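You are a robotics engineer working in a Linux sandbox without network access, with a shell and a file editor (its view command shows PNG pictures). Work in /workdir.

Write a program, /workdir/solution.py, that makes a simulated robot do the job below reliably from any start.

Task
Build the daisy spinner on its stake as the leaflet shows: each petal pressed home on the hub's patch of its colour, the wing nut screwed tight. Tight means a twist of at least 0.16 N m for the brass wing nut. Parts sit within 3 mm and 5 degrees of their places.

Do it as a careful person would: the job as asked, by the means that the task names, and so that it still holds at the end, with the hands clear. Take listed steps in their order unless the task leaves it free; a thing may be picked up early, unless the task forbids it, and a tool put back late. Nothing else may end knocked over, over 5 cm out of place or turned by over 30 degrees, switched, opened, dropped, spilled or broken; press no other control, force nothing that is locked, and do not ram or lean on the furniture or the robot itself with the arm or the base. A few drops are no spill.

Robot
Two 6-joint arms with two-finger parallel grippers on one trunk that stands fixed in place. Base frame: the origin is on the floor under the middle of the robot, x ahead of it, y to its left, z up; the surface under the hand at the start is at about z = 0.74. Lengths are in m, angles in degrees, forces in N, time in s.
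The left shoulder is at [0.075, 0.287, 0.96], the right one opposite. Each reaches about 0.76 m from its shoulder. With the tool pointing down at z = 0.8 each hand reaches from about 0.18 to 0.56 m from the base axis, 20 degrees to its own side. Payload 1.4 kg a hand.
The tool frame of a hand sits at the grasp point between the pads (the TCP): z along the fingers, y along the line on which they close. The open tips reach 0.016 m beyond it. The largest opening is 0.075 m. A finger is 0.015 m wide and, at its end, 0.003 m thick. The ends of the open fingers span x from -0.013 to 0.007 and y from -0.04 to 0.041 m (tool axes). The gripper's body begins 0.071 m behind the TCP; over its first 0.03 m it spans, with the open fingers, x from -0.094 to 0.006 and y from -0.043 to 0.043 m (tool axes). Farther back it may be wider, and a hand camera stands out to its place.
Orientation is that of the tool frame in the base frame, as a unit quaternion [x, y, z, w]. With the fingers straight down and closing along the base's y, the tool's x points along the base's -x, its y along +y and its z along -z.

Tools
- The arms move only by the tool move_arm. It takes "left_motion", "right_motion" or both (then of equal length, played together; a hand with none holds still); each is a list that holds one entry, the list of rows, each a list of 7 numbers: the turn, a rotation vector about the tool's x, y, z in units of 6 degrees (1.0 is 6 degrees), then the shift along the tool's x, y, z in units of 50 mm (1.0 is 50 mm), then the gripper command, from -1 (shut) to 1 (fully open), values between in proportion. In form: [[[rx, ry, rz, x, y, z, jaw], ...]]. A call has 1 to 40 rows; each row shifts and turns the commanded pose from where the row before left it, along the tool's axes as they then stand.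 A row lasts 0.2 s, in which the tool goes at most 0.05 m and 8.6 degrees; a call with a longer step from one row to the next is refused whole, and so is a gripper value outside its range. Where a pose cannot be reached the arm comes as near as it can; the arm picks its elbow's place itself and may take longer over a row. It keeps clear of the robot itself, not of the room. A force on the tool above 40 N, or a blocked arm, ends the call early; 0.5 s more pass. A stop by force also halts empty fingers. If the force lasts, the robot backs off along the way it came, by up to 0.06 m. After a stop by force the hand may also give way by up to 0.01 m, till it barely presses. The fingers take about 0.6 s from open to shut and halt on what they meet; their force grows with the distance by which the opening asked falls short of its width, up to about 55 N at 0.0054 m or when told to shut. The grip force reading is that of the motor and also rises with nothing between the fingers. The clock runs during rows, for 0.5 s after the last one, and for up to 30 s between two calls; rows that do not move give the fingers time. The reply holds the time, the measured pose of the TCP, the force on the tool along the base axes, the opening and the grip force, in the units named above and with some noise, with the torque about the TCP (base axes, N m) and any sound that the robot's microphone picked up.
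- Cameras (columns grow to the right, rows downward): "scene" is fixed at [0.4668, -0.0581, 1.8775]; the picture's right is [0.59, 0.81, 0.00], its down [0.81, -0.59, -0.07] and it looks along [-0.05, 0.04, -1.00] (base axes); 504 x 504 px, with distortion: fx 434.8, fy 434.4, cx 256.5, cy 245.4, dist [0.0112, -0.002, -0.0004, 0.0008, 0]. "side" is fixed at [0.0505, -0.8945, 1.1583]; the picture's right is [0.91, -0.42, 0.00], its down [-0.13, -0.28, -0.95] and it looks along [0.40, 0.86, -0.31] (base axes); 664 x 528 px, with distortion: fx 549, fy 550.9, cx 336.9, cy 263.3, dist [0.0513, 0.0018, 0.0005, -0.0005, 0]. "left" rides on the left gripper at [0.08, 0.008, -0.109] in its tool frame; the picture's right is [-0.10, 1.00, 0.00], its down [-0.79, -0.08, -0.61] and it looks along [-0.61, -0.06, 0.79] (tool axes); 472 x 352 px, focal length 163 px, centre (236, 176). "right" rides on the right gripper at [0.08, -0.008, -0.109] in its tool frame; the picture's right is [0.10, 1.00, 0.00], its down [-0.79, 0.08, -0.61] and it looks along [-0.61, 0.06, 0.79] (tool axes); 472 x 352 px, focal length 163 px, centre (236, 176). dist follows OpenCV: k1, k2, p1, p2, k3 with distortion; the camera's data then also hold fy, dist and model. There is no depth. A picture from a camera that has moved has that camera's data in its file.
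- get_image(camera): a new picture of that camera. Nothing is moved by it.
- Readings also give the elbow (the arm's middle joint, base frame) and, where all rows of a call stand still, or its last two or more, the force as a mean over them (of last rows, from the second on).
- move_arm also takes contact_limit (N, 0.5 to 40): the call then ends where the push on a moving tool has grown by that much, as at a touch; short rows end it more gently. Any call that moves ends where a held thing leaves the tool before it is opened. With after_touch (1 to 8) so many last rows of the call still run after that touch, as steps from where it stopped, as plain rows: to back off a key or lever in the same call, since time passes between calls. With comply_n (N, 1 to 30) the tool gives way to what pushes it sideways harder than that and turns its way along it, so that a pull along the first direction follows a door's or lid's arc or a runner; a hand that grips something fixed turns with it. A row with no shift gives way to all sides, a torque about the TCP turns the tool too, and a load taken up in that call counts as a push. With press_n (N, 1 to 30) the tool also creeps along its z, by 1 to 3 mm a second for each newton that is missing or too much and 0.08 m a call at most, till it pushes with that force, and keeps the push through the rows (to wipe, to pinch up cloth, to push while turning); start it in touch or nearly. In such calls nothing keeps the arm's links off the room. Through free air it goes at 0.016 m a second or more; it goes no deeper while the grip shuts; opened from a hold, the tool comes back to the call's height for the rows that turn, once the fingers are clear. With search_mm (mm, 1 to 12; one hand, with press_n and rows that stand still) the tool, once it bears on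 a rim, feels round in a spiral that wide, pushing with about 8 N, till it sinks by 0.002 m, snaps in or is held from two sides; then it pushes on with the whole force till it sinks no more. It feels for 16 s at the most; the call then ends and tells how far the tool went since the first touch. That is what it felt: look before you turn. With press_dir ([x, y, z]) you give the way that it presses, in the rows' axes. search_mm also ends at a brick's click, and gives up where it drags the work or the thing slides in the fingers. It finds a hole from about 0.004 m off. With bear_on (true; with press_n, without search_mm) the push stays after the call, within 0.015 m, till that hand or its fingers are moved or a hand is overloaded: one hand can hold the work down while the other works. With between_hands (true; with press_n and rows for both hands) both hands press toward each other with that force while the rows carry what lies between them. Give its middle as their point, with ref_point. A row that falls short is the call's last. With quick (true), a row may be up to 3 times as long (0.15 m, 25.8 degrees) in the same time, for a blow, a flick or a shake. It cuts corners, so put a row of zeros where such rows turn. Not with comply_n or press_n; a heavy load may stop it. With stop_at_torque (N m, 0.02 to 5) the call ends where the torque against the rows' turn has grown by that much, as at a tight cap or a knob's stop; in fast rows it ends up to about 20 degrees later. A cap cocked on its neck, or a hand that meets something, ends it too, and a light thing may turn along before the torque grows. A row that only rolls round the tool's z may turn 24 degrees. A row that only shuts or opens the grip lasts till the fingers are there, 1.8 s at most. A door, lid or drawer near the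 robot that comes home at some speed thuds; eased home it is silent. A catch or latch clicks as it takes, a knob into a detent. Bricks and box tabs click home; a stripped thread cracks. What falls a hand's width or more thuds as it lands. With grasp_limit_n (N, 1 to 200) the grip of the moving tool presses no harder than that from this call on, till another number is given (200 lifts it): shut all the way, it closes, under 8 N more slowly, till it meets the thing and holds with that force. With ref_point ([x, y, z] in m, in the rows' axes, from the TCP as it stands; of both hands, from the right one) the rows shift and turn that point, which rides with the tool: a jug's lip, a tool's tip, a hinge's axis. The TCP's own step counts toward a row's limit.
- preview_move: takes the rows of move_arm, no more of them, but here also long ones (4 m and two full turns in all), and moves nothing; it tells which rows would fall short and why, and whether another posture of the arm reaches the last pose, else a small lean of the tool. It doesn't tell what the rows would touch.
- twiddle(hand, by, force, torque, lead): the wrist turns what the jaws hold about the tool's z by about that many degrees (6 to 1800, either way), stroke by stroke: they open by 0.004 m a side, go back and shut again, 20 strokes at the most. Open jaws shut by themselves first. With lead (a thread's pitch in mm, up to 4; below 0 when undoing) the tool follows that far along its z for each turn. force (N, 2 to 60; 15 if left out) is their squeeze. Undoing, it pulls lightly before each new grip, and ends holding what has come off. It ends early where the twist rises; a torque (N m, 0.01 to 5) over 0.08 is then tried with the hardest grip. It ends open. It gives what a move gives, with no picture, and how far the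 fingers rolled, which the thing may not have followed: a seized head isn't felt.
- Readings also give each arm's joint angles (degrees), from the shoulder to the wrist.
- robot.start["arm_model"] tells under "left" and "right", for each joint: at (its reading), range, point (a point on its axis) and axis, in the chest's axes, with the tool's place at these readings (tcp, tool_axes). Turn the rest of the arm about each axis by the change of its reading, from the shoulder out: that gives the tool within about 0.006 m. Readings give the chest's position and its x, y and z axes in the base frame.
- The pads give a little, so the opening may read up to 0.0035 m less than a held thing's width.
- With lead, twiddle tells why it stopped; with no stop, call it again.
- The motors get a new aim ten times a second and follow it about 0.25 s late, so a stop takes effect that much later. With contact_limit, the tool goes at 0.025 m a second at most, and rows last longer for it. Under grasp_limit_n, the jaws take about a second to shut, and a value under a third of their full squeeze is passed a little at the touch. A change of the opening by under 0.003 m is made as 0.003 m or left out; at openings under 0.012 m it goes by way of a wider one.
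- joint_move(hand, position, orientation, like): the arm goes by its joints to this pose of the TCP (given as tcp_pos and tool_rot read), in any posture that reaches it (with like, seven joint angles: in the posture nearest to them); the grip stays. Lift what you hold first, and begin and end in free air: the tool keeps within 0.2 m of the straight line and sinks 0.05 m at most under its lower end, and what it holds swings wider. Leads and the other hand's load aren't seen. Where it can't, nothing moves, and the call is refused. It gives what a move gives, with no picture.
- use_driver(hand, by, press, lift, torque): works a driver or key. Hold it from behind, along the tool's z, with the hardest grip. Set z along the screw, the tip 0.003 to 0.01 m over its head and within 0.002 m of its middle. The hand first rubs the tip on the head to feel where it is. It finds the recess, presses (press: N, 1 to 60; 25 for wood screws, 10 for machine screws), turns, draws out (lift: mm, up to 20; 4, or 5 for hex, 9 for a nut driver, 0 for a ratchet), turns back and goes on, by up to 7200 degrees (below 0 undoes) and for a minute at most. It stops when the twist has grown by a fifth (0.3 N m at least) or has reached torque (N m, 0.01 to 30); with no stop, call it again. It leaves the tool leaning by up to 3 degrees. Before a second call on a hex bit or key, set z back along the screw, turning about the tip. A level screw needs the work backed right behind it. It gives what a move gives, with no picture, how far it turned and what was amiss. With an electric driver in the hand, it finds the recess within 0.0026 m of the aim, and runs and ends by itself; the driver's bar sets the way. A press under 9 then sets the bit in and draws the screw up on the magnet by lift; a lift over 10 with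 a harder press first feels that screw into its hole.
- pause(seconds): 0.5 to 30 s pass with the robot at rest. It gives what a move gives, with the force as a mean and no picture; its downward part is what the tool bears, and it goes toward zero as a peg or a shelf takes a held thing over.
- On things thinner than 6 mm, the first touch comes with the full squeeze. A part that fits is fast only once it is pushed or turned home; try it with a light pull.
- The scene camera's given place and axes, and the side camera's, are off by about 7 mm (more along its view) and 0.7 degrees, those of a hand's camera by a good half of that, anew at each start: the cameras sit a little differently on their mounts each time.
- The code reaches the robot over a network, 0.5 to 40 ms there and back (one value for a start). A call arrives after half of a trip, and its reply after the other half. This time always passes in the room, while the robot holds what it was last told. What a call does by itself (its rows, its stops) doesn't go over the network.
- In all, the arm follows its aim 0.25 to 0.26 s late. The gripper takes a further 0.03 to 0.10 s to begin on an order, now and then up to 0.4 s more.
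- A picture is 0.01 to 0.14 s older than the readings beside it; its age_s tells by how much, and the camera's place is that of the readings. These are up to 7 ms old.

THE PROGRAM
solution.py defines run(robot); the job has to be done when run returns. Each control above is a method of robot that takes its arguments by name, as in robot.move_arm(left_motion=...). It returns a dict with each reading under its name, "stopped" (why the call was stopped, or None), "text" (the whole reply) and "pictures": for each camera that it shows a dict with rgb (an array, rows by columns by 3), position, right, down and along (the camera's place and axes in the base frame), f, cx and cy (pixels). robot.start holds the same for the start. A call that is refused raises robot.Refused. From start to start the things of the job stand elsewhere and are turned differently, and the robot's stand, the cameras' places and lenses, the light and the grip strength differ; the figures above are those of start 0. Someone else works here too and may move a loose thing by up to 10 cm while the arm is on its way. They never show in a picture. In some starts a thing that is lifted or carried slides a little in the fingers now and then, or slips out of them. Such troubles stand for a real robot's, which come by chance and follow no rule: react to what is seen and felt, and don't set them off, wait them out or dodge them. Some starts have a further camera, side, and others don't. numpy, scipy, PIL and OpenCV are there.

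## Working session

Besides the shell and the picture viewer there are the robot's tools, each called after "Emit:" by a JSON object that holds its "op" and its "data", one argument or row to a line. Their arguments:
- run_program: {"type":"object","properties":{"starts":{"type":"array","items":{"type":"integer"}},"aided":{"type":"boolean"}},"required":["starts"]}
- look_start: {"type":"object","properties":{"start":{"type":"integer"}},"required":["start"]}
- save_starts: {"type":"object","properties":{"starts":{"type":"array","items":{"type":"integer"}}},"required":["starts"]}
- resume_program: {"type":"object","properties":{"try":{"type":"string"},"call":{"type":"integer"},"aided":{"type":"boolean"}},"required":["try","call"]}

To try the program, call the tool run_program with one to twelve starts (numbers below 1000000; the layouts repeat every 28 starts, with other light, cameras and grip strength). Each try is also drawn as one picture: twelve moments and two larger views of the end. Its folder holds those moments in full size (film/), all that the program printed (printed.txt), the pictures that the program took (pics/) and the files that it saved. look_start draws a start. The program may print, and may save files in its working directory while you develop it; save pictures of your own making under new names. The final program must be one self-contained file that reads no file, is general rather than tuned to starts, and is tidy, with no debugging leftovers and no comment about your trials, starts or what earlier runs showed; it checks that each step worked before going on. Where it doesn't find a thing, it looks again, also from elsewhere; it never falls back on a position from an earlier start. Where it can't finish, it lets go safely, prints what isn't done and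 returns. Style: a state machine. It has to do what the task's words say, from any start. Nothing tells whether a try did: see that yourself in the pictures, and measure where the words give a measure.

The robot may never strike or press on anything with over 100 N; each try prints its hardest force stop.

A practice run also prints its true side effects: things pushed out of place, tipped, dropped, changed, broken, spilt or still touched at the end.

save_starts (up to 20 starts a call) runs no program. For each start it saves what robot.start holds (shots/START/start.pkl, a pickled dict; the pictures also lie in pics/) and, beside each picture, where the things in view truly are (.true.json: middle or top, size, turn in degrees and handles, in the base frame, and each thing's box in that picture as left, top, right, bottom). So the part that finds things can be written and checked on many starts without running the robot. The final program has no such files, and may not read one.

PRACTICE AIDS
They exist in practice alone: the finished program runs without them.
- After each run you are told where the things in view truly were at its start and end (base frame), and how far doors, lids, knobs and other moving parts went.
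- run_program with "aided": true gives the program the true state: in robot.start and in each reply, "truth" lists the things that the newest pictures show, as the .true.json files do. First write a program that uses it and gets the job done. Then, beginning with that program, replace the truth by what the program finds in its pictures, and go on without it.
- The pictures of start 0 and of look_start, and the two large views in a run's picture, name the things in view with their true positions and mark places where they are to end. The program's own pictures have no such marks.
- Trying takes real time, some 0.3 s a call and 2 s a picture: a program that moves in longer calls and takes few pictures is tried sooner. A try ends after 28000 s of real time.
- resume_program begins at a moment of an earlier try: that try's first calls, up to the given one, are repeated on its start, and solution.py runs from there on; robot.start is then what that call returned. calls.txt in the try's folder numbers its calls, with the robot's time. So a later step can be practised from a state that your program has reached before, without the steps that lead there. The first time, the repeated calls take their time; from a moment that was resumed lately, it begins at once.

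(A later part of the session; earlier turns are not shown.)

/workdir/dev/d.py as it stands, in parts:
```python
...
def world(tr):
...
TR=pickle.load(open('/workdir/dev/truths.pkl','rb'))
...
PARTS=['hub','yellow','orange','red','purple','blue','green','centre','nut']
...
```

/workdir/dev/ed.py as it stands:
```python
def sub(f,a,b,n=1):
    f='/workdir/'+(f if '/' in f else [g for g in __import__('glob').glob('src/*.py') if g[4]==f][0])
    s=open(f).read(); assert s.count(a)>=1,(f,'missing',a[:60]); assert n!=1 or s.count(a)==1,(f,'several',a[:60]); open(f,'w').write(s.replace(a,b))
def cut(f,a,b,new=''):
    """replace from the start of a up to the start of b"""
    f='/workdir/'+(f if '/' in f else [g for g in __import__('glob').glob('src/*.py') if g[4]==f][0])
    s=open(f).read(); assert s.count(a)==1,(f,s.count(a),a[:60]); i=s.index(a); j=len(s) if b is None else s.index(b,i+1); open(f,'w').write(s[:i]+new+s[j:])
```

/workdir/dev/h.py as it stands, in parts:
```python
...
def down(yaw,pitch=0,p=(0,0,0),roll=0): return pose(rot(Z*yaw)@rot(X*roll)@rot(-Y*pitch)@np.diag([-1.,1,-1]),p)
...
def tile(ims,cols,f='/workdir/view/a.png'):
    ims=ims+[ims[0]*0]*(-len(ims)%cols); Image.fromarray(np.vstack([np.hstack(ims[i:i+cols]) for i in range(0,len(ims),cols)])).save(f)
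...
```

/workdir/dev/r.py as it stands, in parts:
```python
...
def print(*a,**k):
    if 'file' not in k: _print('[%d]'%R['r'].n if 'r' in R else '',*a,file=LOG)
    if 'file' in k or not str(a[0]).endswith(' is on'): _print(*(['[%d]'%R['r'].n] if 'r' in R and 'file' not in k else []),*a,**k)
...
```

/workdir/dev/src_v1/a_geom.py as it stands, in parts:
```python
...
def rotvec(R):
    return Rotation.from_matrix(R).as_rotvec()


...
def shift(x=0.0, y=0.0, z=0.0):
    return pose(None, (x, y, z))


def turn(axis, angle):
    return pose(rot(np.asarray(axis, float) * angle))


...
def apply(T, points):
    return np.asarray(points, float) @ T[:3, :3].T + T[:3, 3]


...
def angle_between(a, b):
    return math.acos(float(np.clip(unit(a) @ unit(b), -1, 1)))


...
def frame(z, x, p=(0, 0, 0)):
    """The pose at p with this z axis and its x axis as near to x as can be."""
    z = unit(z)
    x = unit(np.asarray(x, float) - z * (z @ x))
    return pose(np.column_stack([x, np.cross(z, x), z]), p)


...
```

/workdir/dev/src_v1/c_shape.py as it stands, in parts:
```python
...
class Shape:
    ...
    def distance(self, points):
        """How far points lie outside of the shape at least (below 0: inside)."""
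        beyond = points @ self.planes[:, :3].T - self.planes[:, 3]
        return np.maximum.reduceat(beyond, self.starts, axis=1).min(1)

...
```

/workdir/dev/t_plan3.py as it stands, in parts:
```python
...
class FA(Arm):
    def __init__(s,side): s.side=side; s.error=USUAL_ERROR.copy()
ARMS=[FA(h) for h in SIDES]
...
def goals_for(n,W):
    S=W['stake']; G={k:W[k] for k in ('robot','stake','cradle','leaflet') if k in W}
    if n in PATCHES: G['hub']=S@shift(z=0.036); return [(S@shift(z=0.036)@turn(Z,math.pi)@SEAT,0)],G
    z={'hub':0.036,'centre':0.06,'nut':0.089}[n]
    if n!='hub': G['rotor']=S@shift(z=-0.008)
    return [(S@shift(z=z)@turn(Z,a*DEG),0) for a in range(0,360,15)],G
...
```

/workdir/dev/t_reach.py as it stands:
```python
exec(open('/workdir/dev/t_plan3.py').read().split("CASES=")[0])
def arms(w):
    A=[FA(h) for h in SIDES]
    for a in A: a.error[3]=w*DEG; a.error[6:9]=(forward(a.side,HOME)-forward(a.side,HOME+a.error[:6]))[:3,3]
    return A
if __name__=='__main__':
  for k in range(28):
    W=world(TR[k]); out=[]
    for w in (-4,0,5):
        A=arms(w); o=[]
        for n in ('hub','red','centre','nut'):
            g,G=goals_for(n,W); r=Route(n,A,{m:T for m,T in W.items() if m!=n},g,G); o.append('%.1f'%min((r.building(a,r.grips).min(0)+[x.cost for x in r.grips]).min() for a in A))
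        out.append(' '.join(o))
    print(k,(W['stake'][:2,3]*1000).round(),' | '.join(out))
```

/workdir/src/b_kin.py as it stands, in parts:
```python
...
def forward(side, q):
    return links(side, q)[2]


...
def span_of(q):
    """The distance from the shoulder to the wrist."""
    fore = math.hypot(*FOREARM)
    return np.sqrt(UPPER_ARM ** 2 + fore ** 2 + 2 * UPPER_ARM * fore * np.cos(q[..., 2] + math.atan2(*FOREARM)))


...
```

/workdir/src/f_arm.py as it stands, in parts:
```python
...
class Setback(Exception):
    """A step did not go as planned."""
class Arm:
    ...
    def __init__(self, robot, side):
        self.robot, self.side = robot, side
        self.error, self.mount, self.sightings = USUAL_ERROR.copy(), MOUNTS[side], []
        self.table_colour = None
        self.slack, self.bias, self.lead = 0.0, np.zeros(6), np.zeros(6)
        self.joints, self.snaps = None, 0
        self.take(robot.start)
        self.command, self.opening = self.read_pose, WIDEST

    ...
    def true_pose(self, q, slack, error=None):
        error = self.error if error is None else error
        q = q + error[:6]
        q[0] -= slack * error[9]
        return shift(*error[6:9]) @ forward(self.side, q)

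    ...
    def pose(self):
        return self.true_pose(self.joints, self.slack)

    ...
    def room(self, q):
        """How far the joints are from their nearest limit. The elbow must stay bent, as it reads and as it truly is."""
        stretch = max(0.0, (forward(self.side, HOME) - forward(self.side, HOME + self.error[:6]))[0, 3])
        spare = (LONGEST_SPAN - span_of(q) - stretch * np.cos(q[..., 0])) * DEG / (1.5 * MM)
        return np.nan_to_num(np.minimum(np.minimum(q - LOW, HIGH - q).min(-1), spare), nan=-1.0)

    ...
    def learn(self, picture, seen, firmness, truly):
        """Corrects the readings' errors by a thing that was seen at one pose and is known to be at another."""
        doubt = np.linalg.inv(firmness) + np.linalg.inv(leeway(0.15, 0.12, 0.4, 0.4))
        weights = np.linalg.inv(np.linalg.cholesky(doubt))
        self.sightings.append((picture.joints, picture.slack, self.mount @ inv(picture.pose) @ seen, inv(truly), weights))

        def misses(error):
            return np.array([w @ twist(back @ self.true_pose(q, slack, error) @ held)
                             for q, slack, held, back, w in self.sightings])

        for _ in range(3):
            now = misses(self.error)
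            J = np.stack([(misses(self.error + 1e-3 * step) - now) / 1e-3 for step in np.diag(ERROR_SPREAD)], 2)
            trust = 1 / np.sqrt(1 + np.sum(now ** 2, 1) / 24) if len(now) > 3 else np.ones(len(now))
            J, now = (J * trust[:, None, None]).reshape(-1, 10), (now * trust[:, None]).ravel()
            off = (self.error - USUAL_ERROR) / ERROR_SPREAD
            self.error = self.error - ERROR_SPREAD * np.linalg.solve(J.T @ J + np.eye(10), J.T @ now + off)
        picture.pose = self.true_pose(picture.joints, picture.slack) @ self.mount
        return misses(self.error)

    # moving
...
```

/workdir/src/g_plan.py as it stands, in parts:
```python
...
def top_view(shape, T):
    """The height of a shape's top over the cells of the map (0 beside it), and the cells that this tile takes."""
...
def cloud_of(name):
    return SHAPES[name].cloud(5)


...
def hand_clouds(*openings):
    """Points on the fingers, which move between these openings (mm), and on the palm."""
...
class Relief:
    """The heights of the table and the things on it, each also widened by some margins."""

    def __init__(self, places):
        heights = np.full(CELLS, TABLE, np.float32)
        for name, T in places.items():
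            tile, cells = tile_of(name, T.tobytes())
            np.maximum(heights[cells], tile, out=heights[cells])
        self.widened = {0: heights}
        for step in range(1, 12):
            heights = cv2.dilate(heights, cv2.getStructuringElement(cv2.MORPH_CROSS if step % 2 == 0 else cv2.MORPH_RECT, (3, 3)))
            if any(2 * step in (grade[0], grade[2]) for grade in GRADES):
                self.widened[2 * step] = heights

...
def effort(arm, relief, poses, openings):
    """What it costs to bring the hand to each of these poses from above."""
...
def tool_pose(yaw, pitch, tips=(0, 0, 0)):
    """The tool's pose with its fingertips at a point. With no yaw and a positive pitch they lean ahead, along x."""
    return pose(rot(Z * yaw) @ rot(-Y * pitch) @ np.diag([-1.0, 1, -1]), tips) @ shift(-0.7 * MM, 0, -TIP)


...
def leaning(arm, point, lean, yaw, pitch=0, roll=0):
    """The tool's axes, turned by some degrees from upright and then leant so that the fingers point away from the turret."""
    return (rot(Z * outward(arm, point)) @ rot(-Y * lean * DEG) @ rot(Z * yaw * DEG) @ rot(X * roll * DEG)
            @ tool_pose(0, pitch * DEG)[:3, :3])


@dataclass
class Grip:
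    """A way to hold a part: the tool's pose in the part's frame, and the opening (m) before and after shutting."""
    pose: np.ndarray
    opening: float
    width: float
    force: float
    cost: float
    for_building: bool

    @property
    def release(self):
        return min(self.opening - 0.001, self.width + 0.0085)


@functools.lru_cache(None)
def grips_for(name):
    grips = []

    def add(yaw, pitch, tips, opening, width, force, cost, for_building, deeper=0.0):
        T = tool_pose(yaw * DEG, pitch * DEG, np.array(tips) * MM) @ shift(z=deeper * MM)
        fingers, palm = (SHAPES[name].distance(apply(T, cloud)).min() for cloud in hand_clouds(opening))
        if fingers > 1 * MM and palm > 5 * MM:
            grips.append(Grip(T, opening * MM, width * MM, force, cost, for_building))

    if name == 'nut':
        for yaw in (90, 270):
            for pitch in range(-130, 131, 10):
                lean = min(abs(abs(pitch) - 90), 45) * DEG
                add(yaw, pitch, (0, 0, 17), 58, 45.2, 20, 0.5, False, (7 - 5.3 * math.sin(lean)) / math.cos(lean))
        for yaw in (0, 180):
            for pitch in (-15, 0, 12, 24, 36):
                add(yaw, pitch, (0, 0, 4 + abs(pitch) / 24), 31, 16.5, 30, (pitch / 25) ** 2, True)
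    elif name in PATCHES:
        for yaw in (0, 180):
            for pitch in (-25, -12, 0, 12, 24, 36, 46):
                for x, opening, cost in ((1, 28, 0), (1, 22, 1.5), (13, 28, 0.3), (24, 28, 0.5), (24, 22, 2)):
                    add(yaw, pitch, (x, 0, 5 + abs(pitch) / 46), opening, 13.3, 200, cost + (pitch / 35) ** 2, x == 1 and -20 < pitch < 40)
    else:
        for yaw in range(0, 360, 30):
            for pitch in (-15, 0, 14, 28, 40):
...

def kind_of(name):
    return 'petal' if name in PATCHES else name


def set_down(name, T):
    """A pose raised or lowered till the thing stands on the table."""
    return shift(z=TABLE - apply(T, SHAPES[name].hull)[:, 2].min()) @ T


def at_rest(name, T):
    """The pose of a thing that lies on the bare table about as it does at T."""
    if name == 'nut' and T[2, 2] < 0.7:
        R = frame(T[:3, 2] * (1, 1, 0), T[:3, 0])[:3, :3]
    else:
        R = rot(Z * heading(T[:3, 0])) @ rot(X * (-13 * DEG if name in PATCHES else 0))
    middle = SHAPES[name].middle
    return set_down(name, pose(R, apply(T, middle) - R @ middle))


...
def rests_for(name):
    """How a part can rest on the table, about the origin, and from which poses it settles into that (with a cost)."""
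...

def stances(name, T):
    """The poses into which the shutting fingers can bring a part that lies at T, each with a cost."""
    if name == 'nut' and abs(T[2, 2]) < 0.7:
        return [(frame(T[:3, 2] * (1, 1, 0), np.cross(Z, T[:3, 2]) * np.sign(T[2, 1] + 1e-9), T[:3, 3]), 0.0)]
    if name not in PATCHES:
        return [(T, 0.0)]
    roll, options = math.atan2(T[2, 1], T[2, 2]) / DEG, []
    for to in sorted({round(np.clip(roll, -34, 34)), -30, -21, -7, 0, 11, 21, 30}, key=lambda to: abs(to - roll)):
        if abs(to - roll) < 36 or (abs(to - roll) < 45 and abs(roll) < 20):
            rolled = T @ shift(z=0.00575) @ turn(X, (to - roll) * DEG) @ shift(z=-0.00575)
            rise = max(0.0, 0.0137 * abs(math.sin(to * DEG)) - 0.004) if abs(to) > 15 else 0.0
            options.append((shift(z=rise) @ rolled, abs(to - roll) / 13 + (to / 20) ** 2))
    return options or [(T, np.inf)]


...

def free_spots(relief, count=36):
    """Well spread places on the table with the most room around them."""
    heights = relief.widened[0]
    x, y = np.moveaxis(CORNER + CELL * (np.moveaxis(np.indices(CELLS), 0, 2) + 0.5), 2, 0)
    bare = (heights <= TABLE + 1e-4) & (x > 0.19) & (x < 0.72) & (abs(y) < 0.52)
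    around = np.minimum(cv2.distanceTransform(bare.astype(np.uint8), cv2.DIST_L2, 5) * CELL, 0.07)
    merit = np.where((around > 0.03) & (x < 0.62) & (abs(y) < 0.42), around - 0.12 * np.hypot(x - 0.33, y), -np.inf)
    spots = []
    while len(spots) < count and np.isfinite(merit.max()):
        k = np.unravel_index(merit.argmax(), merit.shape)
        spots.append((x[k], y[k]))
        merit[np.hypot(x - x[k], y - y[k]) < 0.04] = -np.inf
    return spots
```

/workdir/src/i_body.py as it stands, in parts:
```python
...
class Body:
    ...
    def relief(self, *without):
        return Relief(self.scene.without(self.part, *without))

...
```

```bash
cd /workdir && python3 - <<'P'
exec(open('dev/ed.py').read())
sub('f',"        stretch = max(0.0, (forward(self.side, HOME) - forward(self.side, HOME + self.error[:6]))[0, 3])\n        spare = (LONGEST_SPAN - span_of(q) - stretch *","        spare = (LONGEST_SPAN - span_of(q) - self.stretch *")
sub('f',"        self.table_colour = None\n","        self.table_colour, self.stretch = None, 0.0\n")
sub('f',"        picture.pose = self.true_pose(picture.joints, picture.slack) @ self.mount\n        return misses(self.error)\n",
"        self.stretch = max(0.0, (forward(self.side, HOME) - forward(self.side, HOME + self.error[:6]))[0, 3])\n")
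sub('dev/t_plan3.py',"s.error=USUAL_ERROR.copy()","s.error=USUAL_ERROR.copy(); s.stretch=0.0")
sub('dev/t_reach.py',"HOME+a.error[:6]))[:3,3]","HOME+a.error[:6]))[:3,3]; a.stretch=max(0,a.error[6])")
cut('g',"@dataclass\nclass Grip:","def kind_of",'''@dataclass
class Grip:
    """A way to hold a part: the tool's pose in the part's frame, and the opening (m) before and after shutting."""
    pose: np.ndarray
    opening: float
    width: float
    force: float
    cost: float
    for_building: bool = False
    on_table: bool = False

    @property
    def release(self):
        return min(self.opening - 0.001, self.width + 0.0085)


PETAL_AT_REST = -13 * DEG
BAR = np.array([0.011, 0, 0.00575])


@functools.lru_cache(None)
def grips_for(name):
    grips = []

    def add(T, opening, width, *rest, **flags):
        fingers, palm = (SHAPES[name].distance(apply(T, cloud)).min() for cloud in hand_clouds(opening))
        if fingers > 1 * MM and palm > 5 * MM:
            grips.append(Grip(T, opening * MM, width * MM, *rest, **flags))

    def tool(yaw, pitch, *tips):
        return tool_pose(yaw * DEG, pitch * DEG, np.array(tips) * MM)

    if name == 'nut':
        for yaw in (90, 270):
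            for pitch in range(-130, 131, 10):
                lean = min(abs(abs(pitch) - 90), 45) * DEG
                add(tool(yaw, pitch, 0, 0, 17) @ shift(z=(7 - 5.3 * math.sin(lean)) / math.cos(lean) * MM), 58, 45.2, 20, 0.5,
                    on_table=abs(pitch) > 35)
        for yaw in (0, 180):
            for pitch in (-15, 0, 12, 24, 36):
                add(tool(yaw, pitch, 0, 0, 4 + abs(pitch) / 24), 31, 16.5, 30, (pitch / 25) ** 2, True)
                for side in (0, 180):
                    behind = 5 * math.tan((22 - pitch) * DEG) * math.cos(yaw * DEG)
                    add(turn(Z, side * DEG) @ turn(X, -90 * DEG) @ tool(yaw, pitch, -behind, -9, -4.5), 38, 15, 20, 4 + (pitch / 25) ** 2)
    elif name in PATCHES:
        for yaw in (0, 180):
            for pitch in (-25, -12, 0, 12, 24, 36, 44, 50):
                for x, opening, cost in ((1, 28, 0), (1, 22, 1.5), (13, 28, 0.3), (24, 28, 0.5), (24, 22, 2), (11, 42, 1)):
                    add(tool(yaw, pitch, x, 0, 5 + abs(pitch) / 46), opening, 13.3, 200, cost + (pitch / 35) ** 2, x == 1 and -20 < pitch < 40)
                for x in (76, 86):
                    flat = inv(set_down(name, turn(X, PETAL_AT_REST))) @ shift(z=TABLE)
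                    add(flat @ tool(yaw, pitch, x, 1.6, 1 + 6 * abs(math.sin(pitch * DEG))), 60, 45, 12, 9 + (pitch / 35) ** 2, on_table=True)
    else:
        for yaw in range(0, 360, 30):
            for pitch in (-25, -15, 0, 14, 28, 40, 48):
                if name == 'hub':
                    add(tool(yaw, pitch, 0, 0, 16 + abs(pitch) / 40), 31, 23, 30, (pitch / 30) ** 2 + (0.5 if yaw % 60 else 0), -20 < pitch < 45)
                else:
                    for opening, cost in ((70, 0), (64, 1.5)):
                        add(tool(yaw, pitch, 0, 0, 4 + abs(pitch) / 40), opening, 53.5, 30, cost + (pitch / 35) ** 2, -20 < pitch < 45)
    return grips


''')
sub('g',"rot(X * (-13 * DEG if name in PATCHES else 0))","rot(X * (PETAL_AT_REST if name in PATCHES else 0))")
cut('g',"def stances(name, T):","def free_spots",'''def about(point, R):
    return shift(*point) @ pose(R) @ shift(*-point)


def stances(name, T, relief, skews=(0,)):
    """The poses into which the shutting fingers can turn a part that lies at T, with a cost and whether that is sure."""
    if name == 'nut' and abs(T[2, 2]) < 0.7:
        return [(frame(T[:3, 2] * (1, 1, 0), np.cross(Z, T[:3, 2]) * np.sign(T[2, 1] + 1e-9), T[:3, 3]), 0.0, True)]
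    if name not in PATCHES:
        return [(T, 0.0, True)]
    roll, options = math.atan2(T[2, 1], T[2, 2]) / DEG, []
    for skew in skews:
        swept = np.array([about(apply(T, BAR), rot(Z * part * skew * DEG)) @ T for part in (0, 0.33, 0.67, 1)])
        depths = relief.depths(swept, cloud_of(name), ((0, 0),))[:, 0]
        if depths.max() > max(0, depths[0]) + 2 * MM:
            continue
        most = 14 if skew else 21
        for to in sorted({np.clip(roll, -most, most), -most, -7, 0, 11, most}, key=lambda to: abs(to - roll)):
            rise = max(0.0, 0.0137 * abs(math.sin(to * DEG)) - 0.004)
            options.append((shift(z=rise) @ swept[-1] @ about(BAR, rot(X * (to - roll) * DEG)),
                            min(abs(to - roll), 40) / 13 + (to / 16) ** 2 + abs(skew) / 10, abs(to - roll) < 25 and not skew))
    return options


REGRIP = 6.0


class Route:
    """The cheapest way to bring a part to one of its goals, if need be by setting it down to take it anew."""

    def __init__(self, name, arms, places, off_table=None, goals=(), goal_places=None):
        self.name, self.arms, self.grips = name, arms, grips_for(name)
        self.places, self.off_table, self.goals = places, off_table, goals
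        self.relief, self.goal_relief = Relief(places), goal_places and Relief(goal_places)
        self.rests = None

    def efforts(self, arm, relief, poses, grips, letting_go=False):
        """The cost of each grip on the part at each pose."""
        costs = np.empty((len(poses), len(grips)))
        for opening, width in {(grip.opening, grip.width) for grip in grips}:
            k = [i for i, grip in enumerate(grips) if (grip.opening, grip.width) == (opening, width)]
            tools = np.asarray(poses)[:, None] @ np.array([grips[i].pose for i in k])
            openings = (grips[k[0]].release, width) if letting_go else (opening, width + 0.004)
            costs[:, k] = effort(arm, relief, tools.reshape(-1, 4, 4), openings).reshape(len(poses), -1)
        return costs

    def building(self, arm, grips):
        """The cost of building the part in with each grip, at each goal."""
        costs = self.efforts(arm, self.goal_relief, [T for T, _ in self.goals], grips, letting_go=True)
        return costs + np.array([[cost] for _, cost in self.goals]) + [0 if grip.for_building else np.inf for grip in grips]

    def find_rests(self):
        """Finds the free places to set the part down, and the cost of going on from each."""
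        if self.rests is not None:
            return
        self.spot_relief = Relief({**self.places, 'rotor': self.places['stake']}, self.off_table)
        rests, drops, spots = [], [], free_spots(self.spot_relief)
        for rest, options in rests_for(self.name):
            frames = np.array([pose(rot(Z * yaw * DEG), (x, y, 0)) for x, y in spots for yaw in range(0, 360, 30)])
            crowded = self.spot_relief.depths(shift(z=0.002) @ frames @ rest, cloud_of(self.name), ((8, 0), (14, 0))) > 0
            for place, near in zip(frames[~crowded[:, 0]], crowded[~crowded[:, 0], 1]):
                drops += [(place @ T, cost + near, len(rests)) for T, cost in options]
                rests.append(place @ rest)
        if not rests:
            raise Setback(f'there is no free place to set down the {self.name}')
        self.rests = np.array(rests)
        self.drops, self.drop_costs, self.drop_rests = (np.array(column) for column in zip(*drops))
        self.puts = {arm: self.efforts(arm, self.spot_relief, self.drops, self.grips) + self.drop_costs[:, None] for arm in self.arms}
        first = np.unique(self.drop_rests, return_index=True)[1]
        takes = {arm: self.puts[arm][first] + [grip.cost for grip in self.grips] for arm in self.arms}
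        builds = {arm: self.building(arm, self.grips).min(0) for arm in self.arms}
        self.values = np.full(len(rests), np.inf)
        for _ in range(3):
            onward = {arm: np.minimum(builds[arm], self.relaying(arm)) for arm in self.arms}
            self.values = np.min([(takes[arm] + onward[arm]).min(1) for arm in self.arms], axis=0)
        self.values = np.minimum(self.values, 10 * REGRIP)

    def relaying(self, arm):
        """The cost of going on with each grip by way of setting the part down."""
        return REGRIP + (self.puts[arm] + self.values[self.drop_rests, None]).min(0)

    def takes(self, T, options):
        """The cost of taking a part that lies at T, for each arm, each of its stances and each grip."""
        poses = np.array([stance for stance, _, _ in options])
        costs = np.array([self.efforts(arm, self.relief, poses, self.grips) for arm in self.arms])
        costs += np.array([[cost] for _, cost, _ in options]) + [grip.cost for grip in self.grips]
        if self.name in PATCHES:
            own, lies_flat = Relief({self.name: T}), gap(T, at_rest(self.name, T))[1] < 3 * DEG
            for k, grip in enumerate(self.grips):
                fingers = hand_clouds(round(grip.opening / MM))[0]
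                costs[:, own.depths(poses @ grip.pose, fingers, ((0, 0),))[:, 0] > 0, k] = np.inf
                if grip.on_table:
                    costs[:, [not lies_flat or gap(stance, T)[1] > 1 * DEG for stance in poses], k] = np.inf
        return costs

    def can_take(self, T):
        return bool(np.isfinite(self.takes(T, stances(self.name, T, self.relief))).any())

    def best_take(self, T, aside, failed=()):
        """The cost of the whole route, and the arm, grip and stance with which to take the part, unlike those that failed."""
        best = (np.inf, None, None, None)
        for skews in [(0,), (20, -20, 38, -38)][:1 + (self.name in PATCHES)]:
            options = stances(self.name, T, self.relief, skews)
            if best[0] < 2.5 * REGRIP or not options:
                break
            takes = self.takes(T, options)
            tools = np.array([stance for stance, _, _ in options])[:, None] @ np.array([grip.pose for grip in self.grips])
            for arm, tool in failed:
                apart = np.linalg.norm((tools - tool)[..., :3, :] * (1, 1, 1, 15), axis=(2, 3))
                takes[self.arms.index(arm)] += 8 * np.exp(-apart / 0.4)
            onward = np.array([self.building(arm, self.grips).min(0) for arm in self.arms])[:, None]
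            onward = onward + [[0 if sure and not aside else np.inf] for _, _, sure in options]
            if np.isfinite(takes).any() and (takes + onward).min() > takes.min() + REGRIP:
                self.find_rests()
                onward = np.minimum(onward, [[self.relaying(arm)] for arm in self.arms])
            costs = takes + onward
            arm, stance, grip = np.unravel_index(costs.argmin(), costs.shape)
            if costs.min() < best[0]:
                best = (float(costs.min()), self.arms[arm], self.grips[grip], options[stance][0])
        return best

    def best_put(self, arm, grip, aside):
        """Where to bring the held part: the index of a goal, or else the poses to let it go at and to find it at."""
        builds = self.building(arm, [grip])[:, 0] + (np.inf if aside else 0)
        if builds.min() > REGRIP:
            self.find_rests()
            drops, costs, rests = self.drops, self.drop_costs, self.drop_rests
            relays = self.efforts(arm, self.spot_relief, drops, [grip])[:, 0] + costs + self.values[rests]
            if relays.min() > self.values.min() + 2 * REGRIP:
                tilts = [(shift(z=lift) @ set_down(self.name, about(apply(rest, SHAPES[self.name].middle), rot(rest[:3, :3] @ tilt)) @ rest),
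                          3 + np.linalg.norm(tilt) / (15 * DEG) + lift / 0.004, k)
                         for k, rest in enumerate(self.rests) for tilt in ROUGH_TILTS for lift in (0, 0.006)]
                drops, costs, rests = (np.concatenate([old, new]) for old, new in zip((drops, costs, rests), zip(*tilts)))
                relays = self.efforts(arm, self.spot_relief, drops, [grip])[:, 0] + costs + self.values[rests]
            if REGRIP + relays.min() < builds.min():
                return None, drops[relays.argmin()], self.rests[rests[relays.argmin()]]
        if not np.isfinite(builds.min()):
            raise Setback(f'the {self.name} cannot be put anywhere with this grip')
        return int(builds.argmin()), None, None


ROUGH_TILTS = np.radians([(0, 0, 0), (-45, 0, 0), (-25, 0, 0), (-13, 0, 0), (25, 0, 0), (48, 0, 0), (0, 15, 0), (0, -15, 0)])


''')
sub('g','''    def __init__(self, places):
        heights = np.full(CELLS, TABLE, np.float32)
''','''    def __init__(self, places, fence=None):
        heights = np.full(CELLS, TABLE, np.float32)
        if fence is not None:
            heights[fence] += 0.025
''')
P
cat > dev/t_plan4.py <<'P'
exec(open('/workdir/dev/t_reach.py').read().split("if __name__")[0])
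def fence(W):
    xy=CORNER+CELL*(np.moveaxis(np.indices(CELLS),0,2)+0.5); S=W['stake']
    return (xy-S[:2,3])@S[:2,0]<-0.28
def world2(k):
    W=world(TR[k])
    if k%28==18: W['orange']=W['orange']@about(BAR,rot(X*138*DEG))
    return W
def tell(n,W,res):
    c,a,g,S=res
    if a is None: return 'INF'
    d=inv(W[n])@S; t=apply(g.pose,TIP*Z)*1000
    return '%.0f%s%s'%(c,a.side[0],('' if n not in PATCHES else '(sk%.0f r%.0f x%.0f)'%(rotvec(S[:3,:3]@W[n][:3,:3].T)[2]/DEG,ypr(S)[2],t[0]))+('ax' if n=='nut' and g.width<0.016 else ''))
if __name__=='__main__':
  A=arms(0)
  for k in (map(int,sys.argv[1:]) if len(sys.argv)>1 else range(28)):
    W=world2(k); out=[]; t0=time.time()
    for n in PARTS:
        g,G=goals_for(n,W); r=Route(n,A,{m:T for m,T in W.items() if m!=n},fence(W),g,G); res=r.best_take(W[n],False)
        if res[0]>(16 if n!='nut' else 19): out.append(n+' '+tell(n,W,res)+' @%.0f,%.0f'%tuple(W[n][:2,3]*1000))
    print(k,'%.0fs'%(time.time()-t0),' | '.join(out),flush=True)
P
(python3 dev/t_plan4.py $(seq 0 13) > /tmp/a.txt 2>&1 &  python3 dev/t_plan4.py $(seq 14 27) > /tmp/b.txt 2>&1; wait); cat /tmp/a.txt /tmp/b.txt
```

```text
0 8s nut 22lax @457,46
1 5s 
2 4s 
3 5s 
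4 7s orange INF @775,-6
5 7s nut 27lax @570,157
6 6s 
7 4s 
8 4s yellow 26r(sk-0 r-7 x0) @403,-223 | blue 70r(sk-0 r-7 x23) @620,-171 | nut INF @677,134
9 8s red INF @662,26
10 6s 
11 4s 
12 5s purple 18l(sk0 r-18 x24) @607,170
13 7s 
14 8s orange INF @717,142
15 7s orange 28r(sk-20 r0 x11) @671,-4
16 6s 
17 7s 
18 5s 
19 3s centre INF @437,-62
20 4s 
21 8s 
22 7s 
23 6s 
24 4s nut 20rax @361,139
25 9s 
26 9s 
27 6s 
```

```bash
cd /workdir && cat > dev/t17.py <<'P'
exec(open('/workdir/dev/t_plan4.py').read().split("if __name__")[0])
def topmap(W,hi=(),x0=0.1,x1=0.85,y=0.45,sc=1.0):
    h=Relief(W).widened[0]; im=np.clip((h-TABLE)/0.035,0,1); im=np.dstack([255-im*200]*3).astype(np.uint8)
    for n in hi:
        t,c=top_view(SHAPES[n],W[n]); im[c][t>0]=(255,0,0)
    for k in (1,-1):
        for r in (0.6,0.7): cv2.circle(im,(int((0.3*k+0.8)/CELL),int((0.16)/CELL)),int(r/CELL),(0,0,255) if k>0 else (0,160,0),1)
    im=im[int((x0+0.1)/CELL):int((x1+0.1)/CELL),int((0.8-y)/CELL):int((0.8+y)/CELL)][::-1,::-1]
    return cv2.resize(np.ascontiguousarray(im),None,fx=sc,fy=sc)
if __name__=='__main__':
    ims=[]
    for k,ns in ((4,['orange']),(8,['nut','blue']),(9,['red']),(14,['orange']),(15,['orange']),(0,['nut'])):
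        im=topmap(world2(k),ns); cv2.putText(im,str(k),(5,25),0,0.8,(200,0,200),2); ims.append(im)
    tile(ims,3)
P
python3 dev/t17.py
```

```text
Traceback (most recent call last):
  File "/workdir/dev/t17.py", line 1, in <module>
    exec(open('/workdir/dev/t_plan4.py').read().split("if __name__")[0])
    ~~~~^^^^^^^^^^^^^^^^^^^^^^^^^^^^^^^^^^^^^^^^^^^^^^^^^^^^^^^^^^^^^^^^
  File "<string>", line 1
    exec(open('/workdir/dev/t_reach.py').read().split("
                                                      ^
SyntaxError: unterminated string literal (detected at line 1)
```

View /workdir/view/a.png

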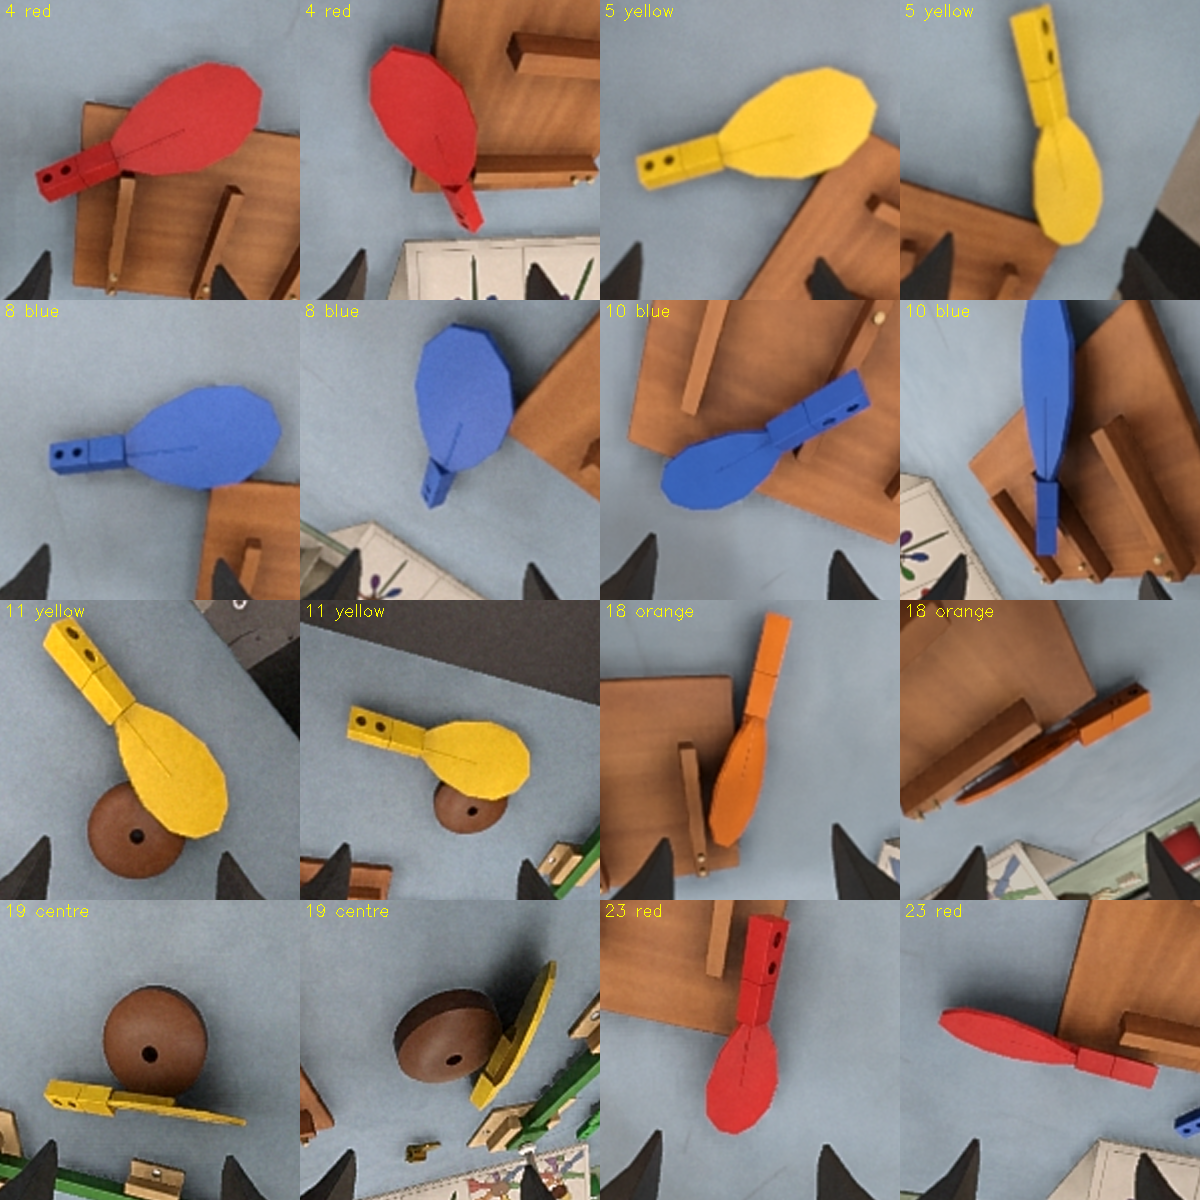

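```bash
cd /workdir && cat >> dev/d.py <<'P'
def head(f):
    """the definitions of a test script"""
    exec(open(f'/workdir/dev/{f}.py').read().split("\nif __name__")[0],globals())
P
sed -i "1s|.*|exec(open('/workdir/dev/d.py').read()); head('t_plan4')|" dev/t17.py && python3 dev/t17.py && echo ok
```

```text
ok
```

View /workdir/view/a.png

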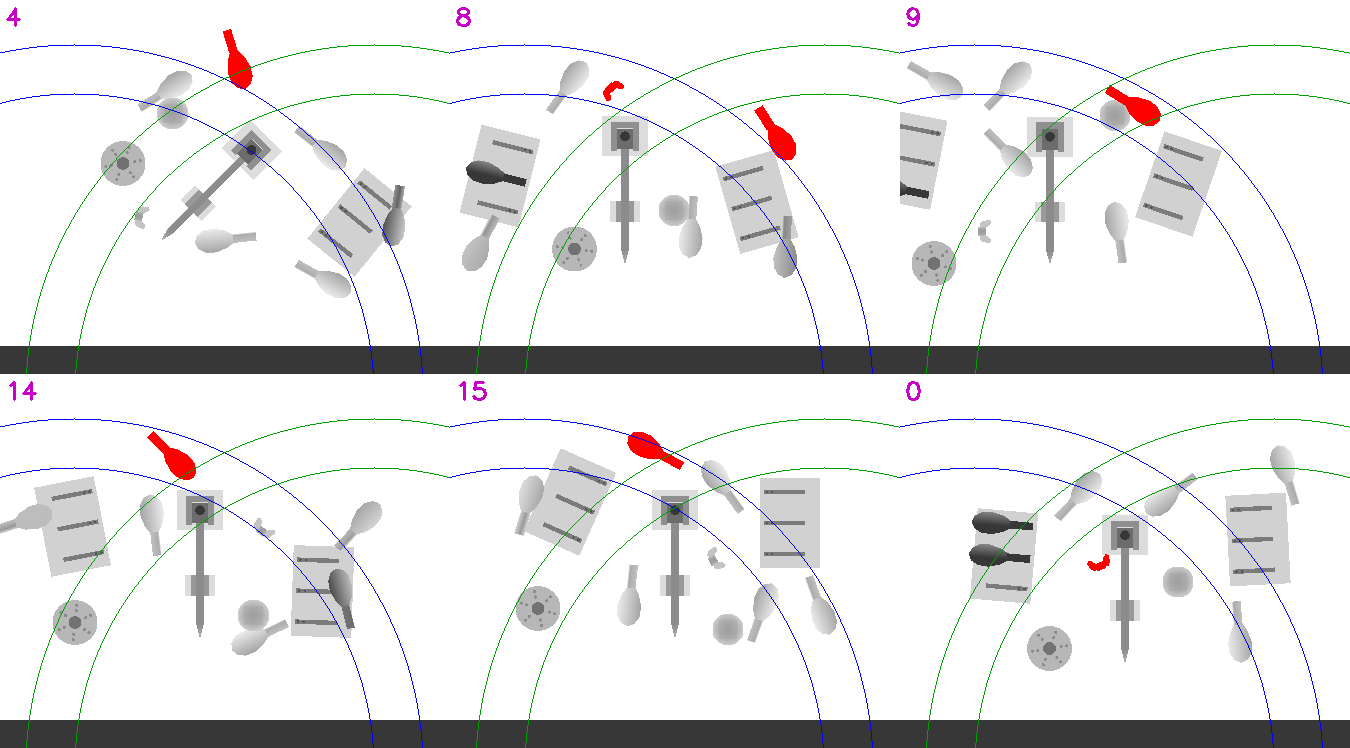

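```bash
cd /workdir && python3 - <<'P'
exec(open('dev/ed.py').read())
sub('g',"    def best_put(self, arm, grip, aside):",'''    def pushers(self, arm, T, directions):
        """Poses of the shut fingers behind a part that lies at T, and their costs, for some directions and slants of the hand."""
        point, fingers = apply(T, PUSHED_AT.get(kind_of(self.name), (0, 0, 0))), hand_clouds(0)[0]
        slants = [(lean, yaw) for lean in (-15, 0, 15, 30, 42, 52) for yaw in (0, -45, 45, -90, 90)]
        tools = np.array([pose(leaning(arm, point, *slant), point) @ shift(z=-TIP) for slant in slants])
        tools[:, 2, 3] += [TABLE + 0.002 - apply(tool, fingers)[:, 2].min() for tool in tools]
        backs = np.array([[shift(*-back * direction) for back in np.arange(0.075, 0, -0.003)] for direction in directions])
        poses = backs[:, None] @ tools[:, None]
        touching = Relief({self.name: T}).depths(poses.reshape(-1, 4, 4), fingers[fingers[:, 2] > -0.04], ((4, 0),)) > 0
        last = np.maximum(touching.reshape(poses.shape[:3]).argmax(2) - 1, 0)
        poses = np.take_along_axis(poses, last[..., None, None, None], 2)[:, :, 0]
        return poses, np.where(last > 0, [(lean / 45) ** 2 + abs(yaw) / 180 for lean, yaw in slants], np.inf)

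    def best_push(self, T, failed=()):
        """The cost of pushing the part to where it is better to take, and the arm, its first pose and the shift."""
        lengths, cloud = np.arange(0.01, 0.095, 0.01), cloud_of(self.name)
        directions = np.array([rot(Z * angle * DEG)[:, 0] for angle in range(0, 360, 15)])
        directions = directions[abs(directions @ T[:3, 0]) < (0.6 if self.name in PATCHES else 2)]
        shifts = np.array([[shift(*length * direction) for length in lengths] for direction in directions])

        def dips(relief, side):
            return relief.depths((shifts @ T).reshape(-1, 4, 4), cloud, ((side, -2.5),)).reshape(shifts.shape[:2])

        fenced = Relief(self.places, self.off_table)
        caught = np.maximum.accumulate(dips(fenced, 0), 1) > np.maximum(0, fenced.dips(apply(T, cloud)).max() - lengths / 5)
        values = np.where(caught, np.inf, 25 * lengths + 0.4 * np.cumsum(dips(fenced, 8) > 0, 1))
        values[:, 1::2] = values[:, 0] = np.inf
        free, best = np.isfinite(values), (np.inf, None, None, None)
        if not free.any():
            return best
        ends = shifts[free] @ at_rest(self.name, T)
        takes = [(self.efforts(arm, self.relief, ends, self.grips) + [grip.cost for grip in self.grips]).min(1) for arm in self.arms]
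        farness = [np.linalg.norm(ends[:, :2, 3] - TURRET[:2] * (1, SIDES[arm.side]), axis=1) for arm in self.arms]
        values[free] += np.minimum(np.min(takes, 0), 12 + 100 * np.maximum(0, np.min(farness, 0) - 0.55))
        for arm in self.arms:
            poses, costs = self.pushers(arm, T, directions)
            along = np.concatenate([poses[:, :, None], shifts[:, None] @ poses[:, :, None]], 2)
            efforts = effort(arm, self.relief, along.reshape(-1, 4, 4), (0,)).reshape(along.shape[:3])
            costs = (costs + repeats(arm, poses, failed))[..., None] + values[:, None] + np.maximum.accumulate(efforts, 2)[..., 1:]
            direction, slant, length = np.unravel_index(costs.argmin(), costs.shape)
            if costs.min() < best[0]:
                best = (float(costs.min()), arm, poses[direction, slant], shifts[direction, length])
        return best

    def best_put(self, arm, grip, aside):''')
sub('g','''            for arm, tool in failed:
                apart = np.linalg.norm((tools - tool)[..., :3, :] * (1, 1, 1, 15), axis=(2, 3))
                takes[self.arms.index(arm)] += 8 * np.exp(-apart / 0.4)
''','''            takes += [repeats(arm, tools, failed) for arm in self.arms]
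''')
sub('g','''REGRIP = 6.0
''','''def repeats(arm, poses, failed):
    """What it costs to try poses of the tool that are like some that failed."""
    apart = [np.linalg.norm((poses - tool)[..., :3, :] * (1, 1, 1, 15), axis=(-2, -1)) for who, tool in failed if who is arm]
    return sum((8 * np.exp(-distance / 0.4) for distance in apart), np.zeros(poses.shape[:-2]))


REGRIP = 6.0
PUSHED_AT = {'petal': (0.034, 0, 0.006), 'nut': (0, 0, 0.009)}
ROUGH_TILTS = np.radians([(0, 0, 0), (-45, 0, 0), (-25, 0, 0), (-13, 0, 0), (25, 0, 0), (48, 0, 0), (0, 15, 0), (0, -15, 0)])
''')
cut('g',"ROUGH_TILTS = np.radians([(0, 0, 0), (-45, 0, 0), (-25, 0, 0), (-13, 0, 0), (25, 0, 0), (48, 0, 0), (0, 15, 0), (0, -15, 0)])\n\n\ndef free_spots","def free_spots")
sub('dev/t_plan4.py',"""out.append(n+' '+tell(n,W,res)+' @%.0f,%.0f'%tuple(W[n][:2,3]*1000))""","""
            out.append(n+' '+tell(n,W,res)+' @%.0f,%.0f'%tuple(W[n][:2,3]*1000)); c,a,tool,S=r.best_push(W[n])
            if a: 
                W2=dict(W); W2[n]=S@W[n]; out[-1]+=' PUSH %.0f%s lean%.0f %s -> %s'%(c,a.side[0],angle_between(tool[:3,2],-Z)/DEG,(S[:2,3]*1000).round(),tell(n,W2,r.best_take(W2[n],False)))""")
P
(python3 dev/t_plan4.py 0 4 5 8 9 > /tmp/a.txt 2>&1 &  python3 dev/t_plan4.py 12 14 15 19 24 > /tmp/b.txt 2>&1; wait); cat /tmp/a.txt /tmp/b.txt
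```

```text
0 8s nut 22lax @457,46 PUSH 2l lean30 [ 0. 30.] -> 17l
4 8s orange INF @775,-6 PUSH 39r lean52 [ 8. 29.] -> INF
5 8s nut 27lax @570,157 PUSH 4l lean30 [-50.   0.] -> 11l
8 8s yellow 26r(sk-0 r-7 x0) @403,-223 PUSH 8r lean30 [ 15. -26.] -> 22r(sk-0 r-7 x0) | blue 70r(sk-0 r-7 x23) @620,-171 PUSH 2r lean30 [-26.  15.] -> 69r(sk-0 r-7 x0) | nut INF @677,134 PUSH 8l lean42 [-45.  78.] -> 11l
9 8s red INF @662,26
12 7s purple 18l(sk0 r-18 x24) @607,170 PUSH 10l lean30 [21. 21.] -> 11l(sk-0 r0 x2)
14 9s orange INF @717,142 PUSH 26l lean52 [-35.  35.] -> 19l(sk-0 r21 x23)
15 7s orange 28r(sk-20 r0 x11) @671,-4 PUSH 28l lean52 [ 15. -26.] -> 26r(sk-38 r0 x11)
19 3s centre INF @437,-62
24 5s nut 20rax @361,139 PUSH 2l lean0 [-26. -15.] -> 8l
```

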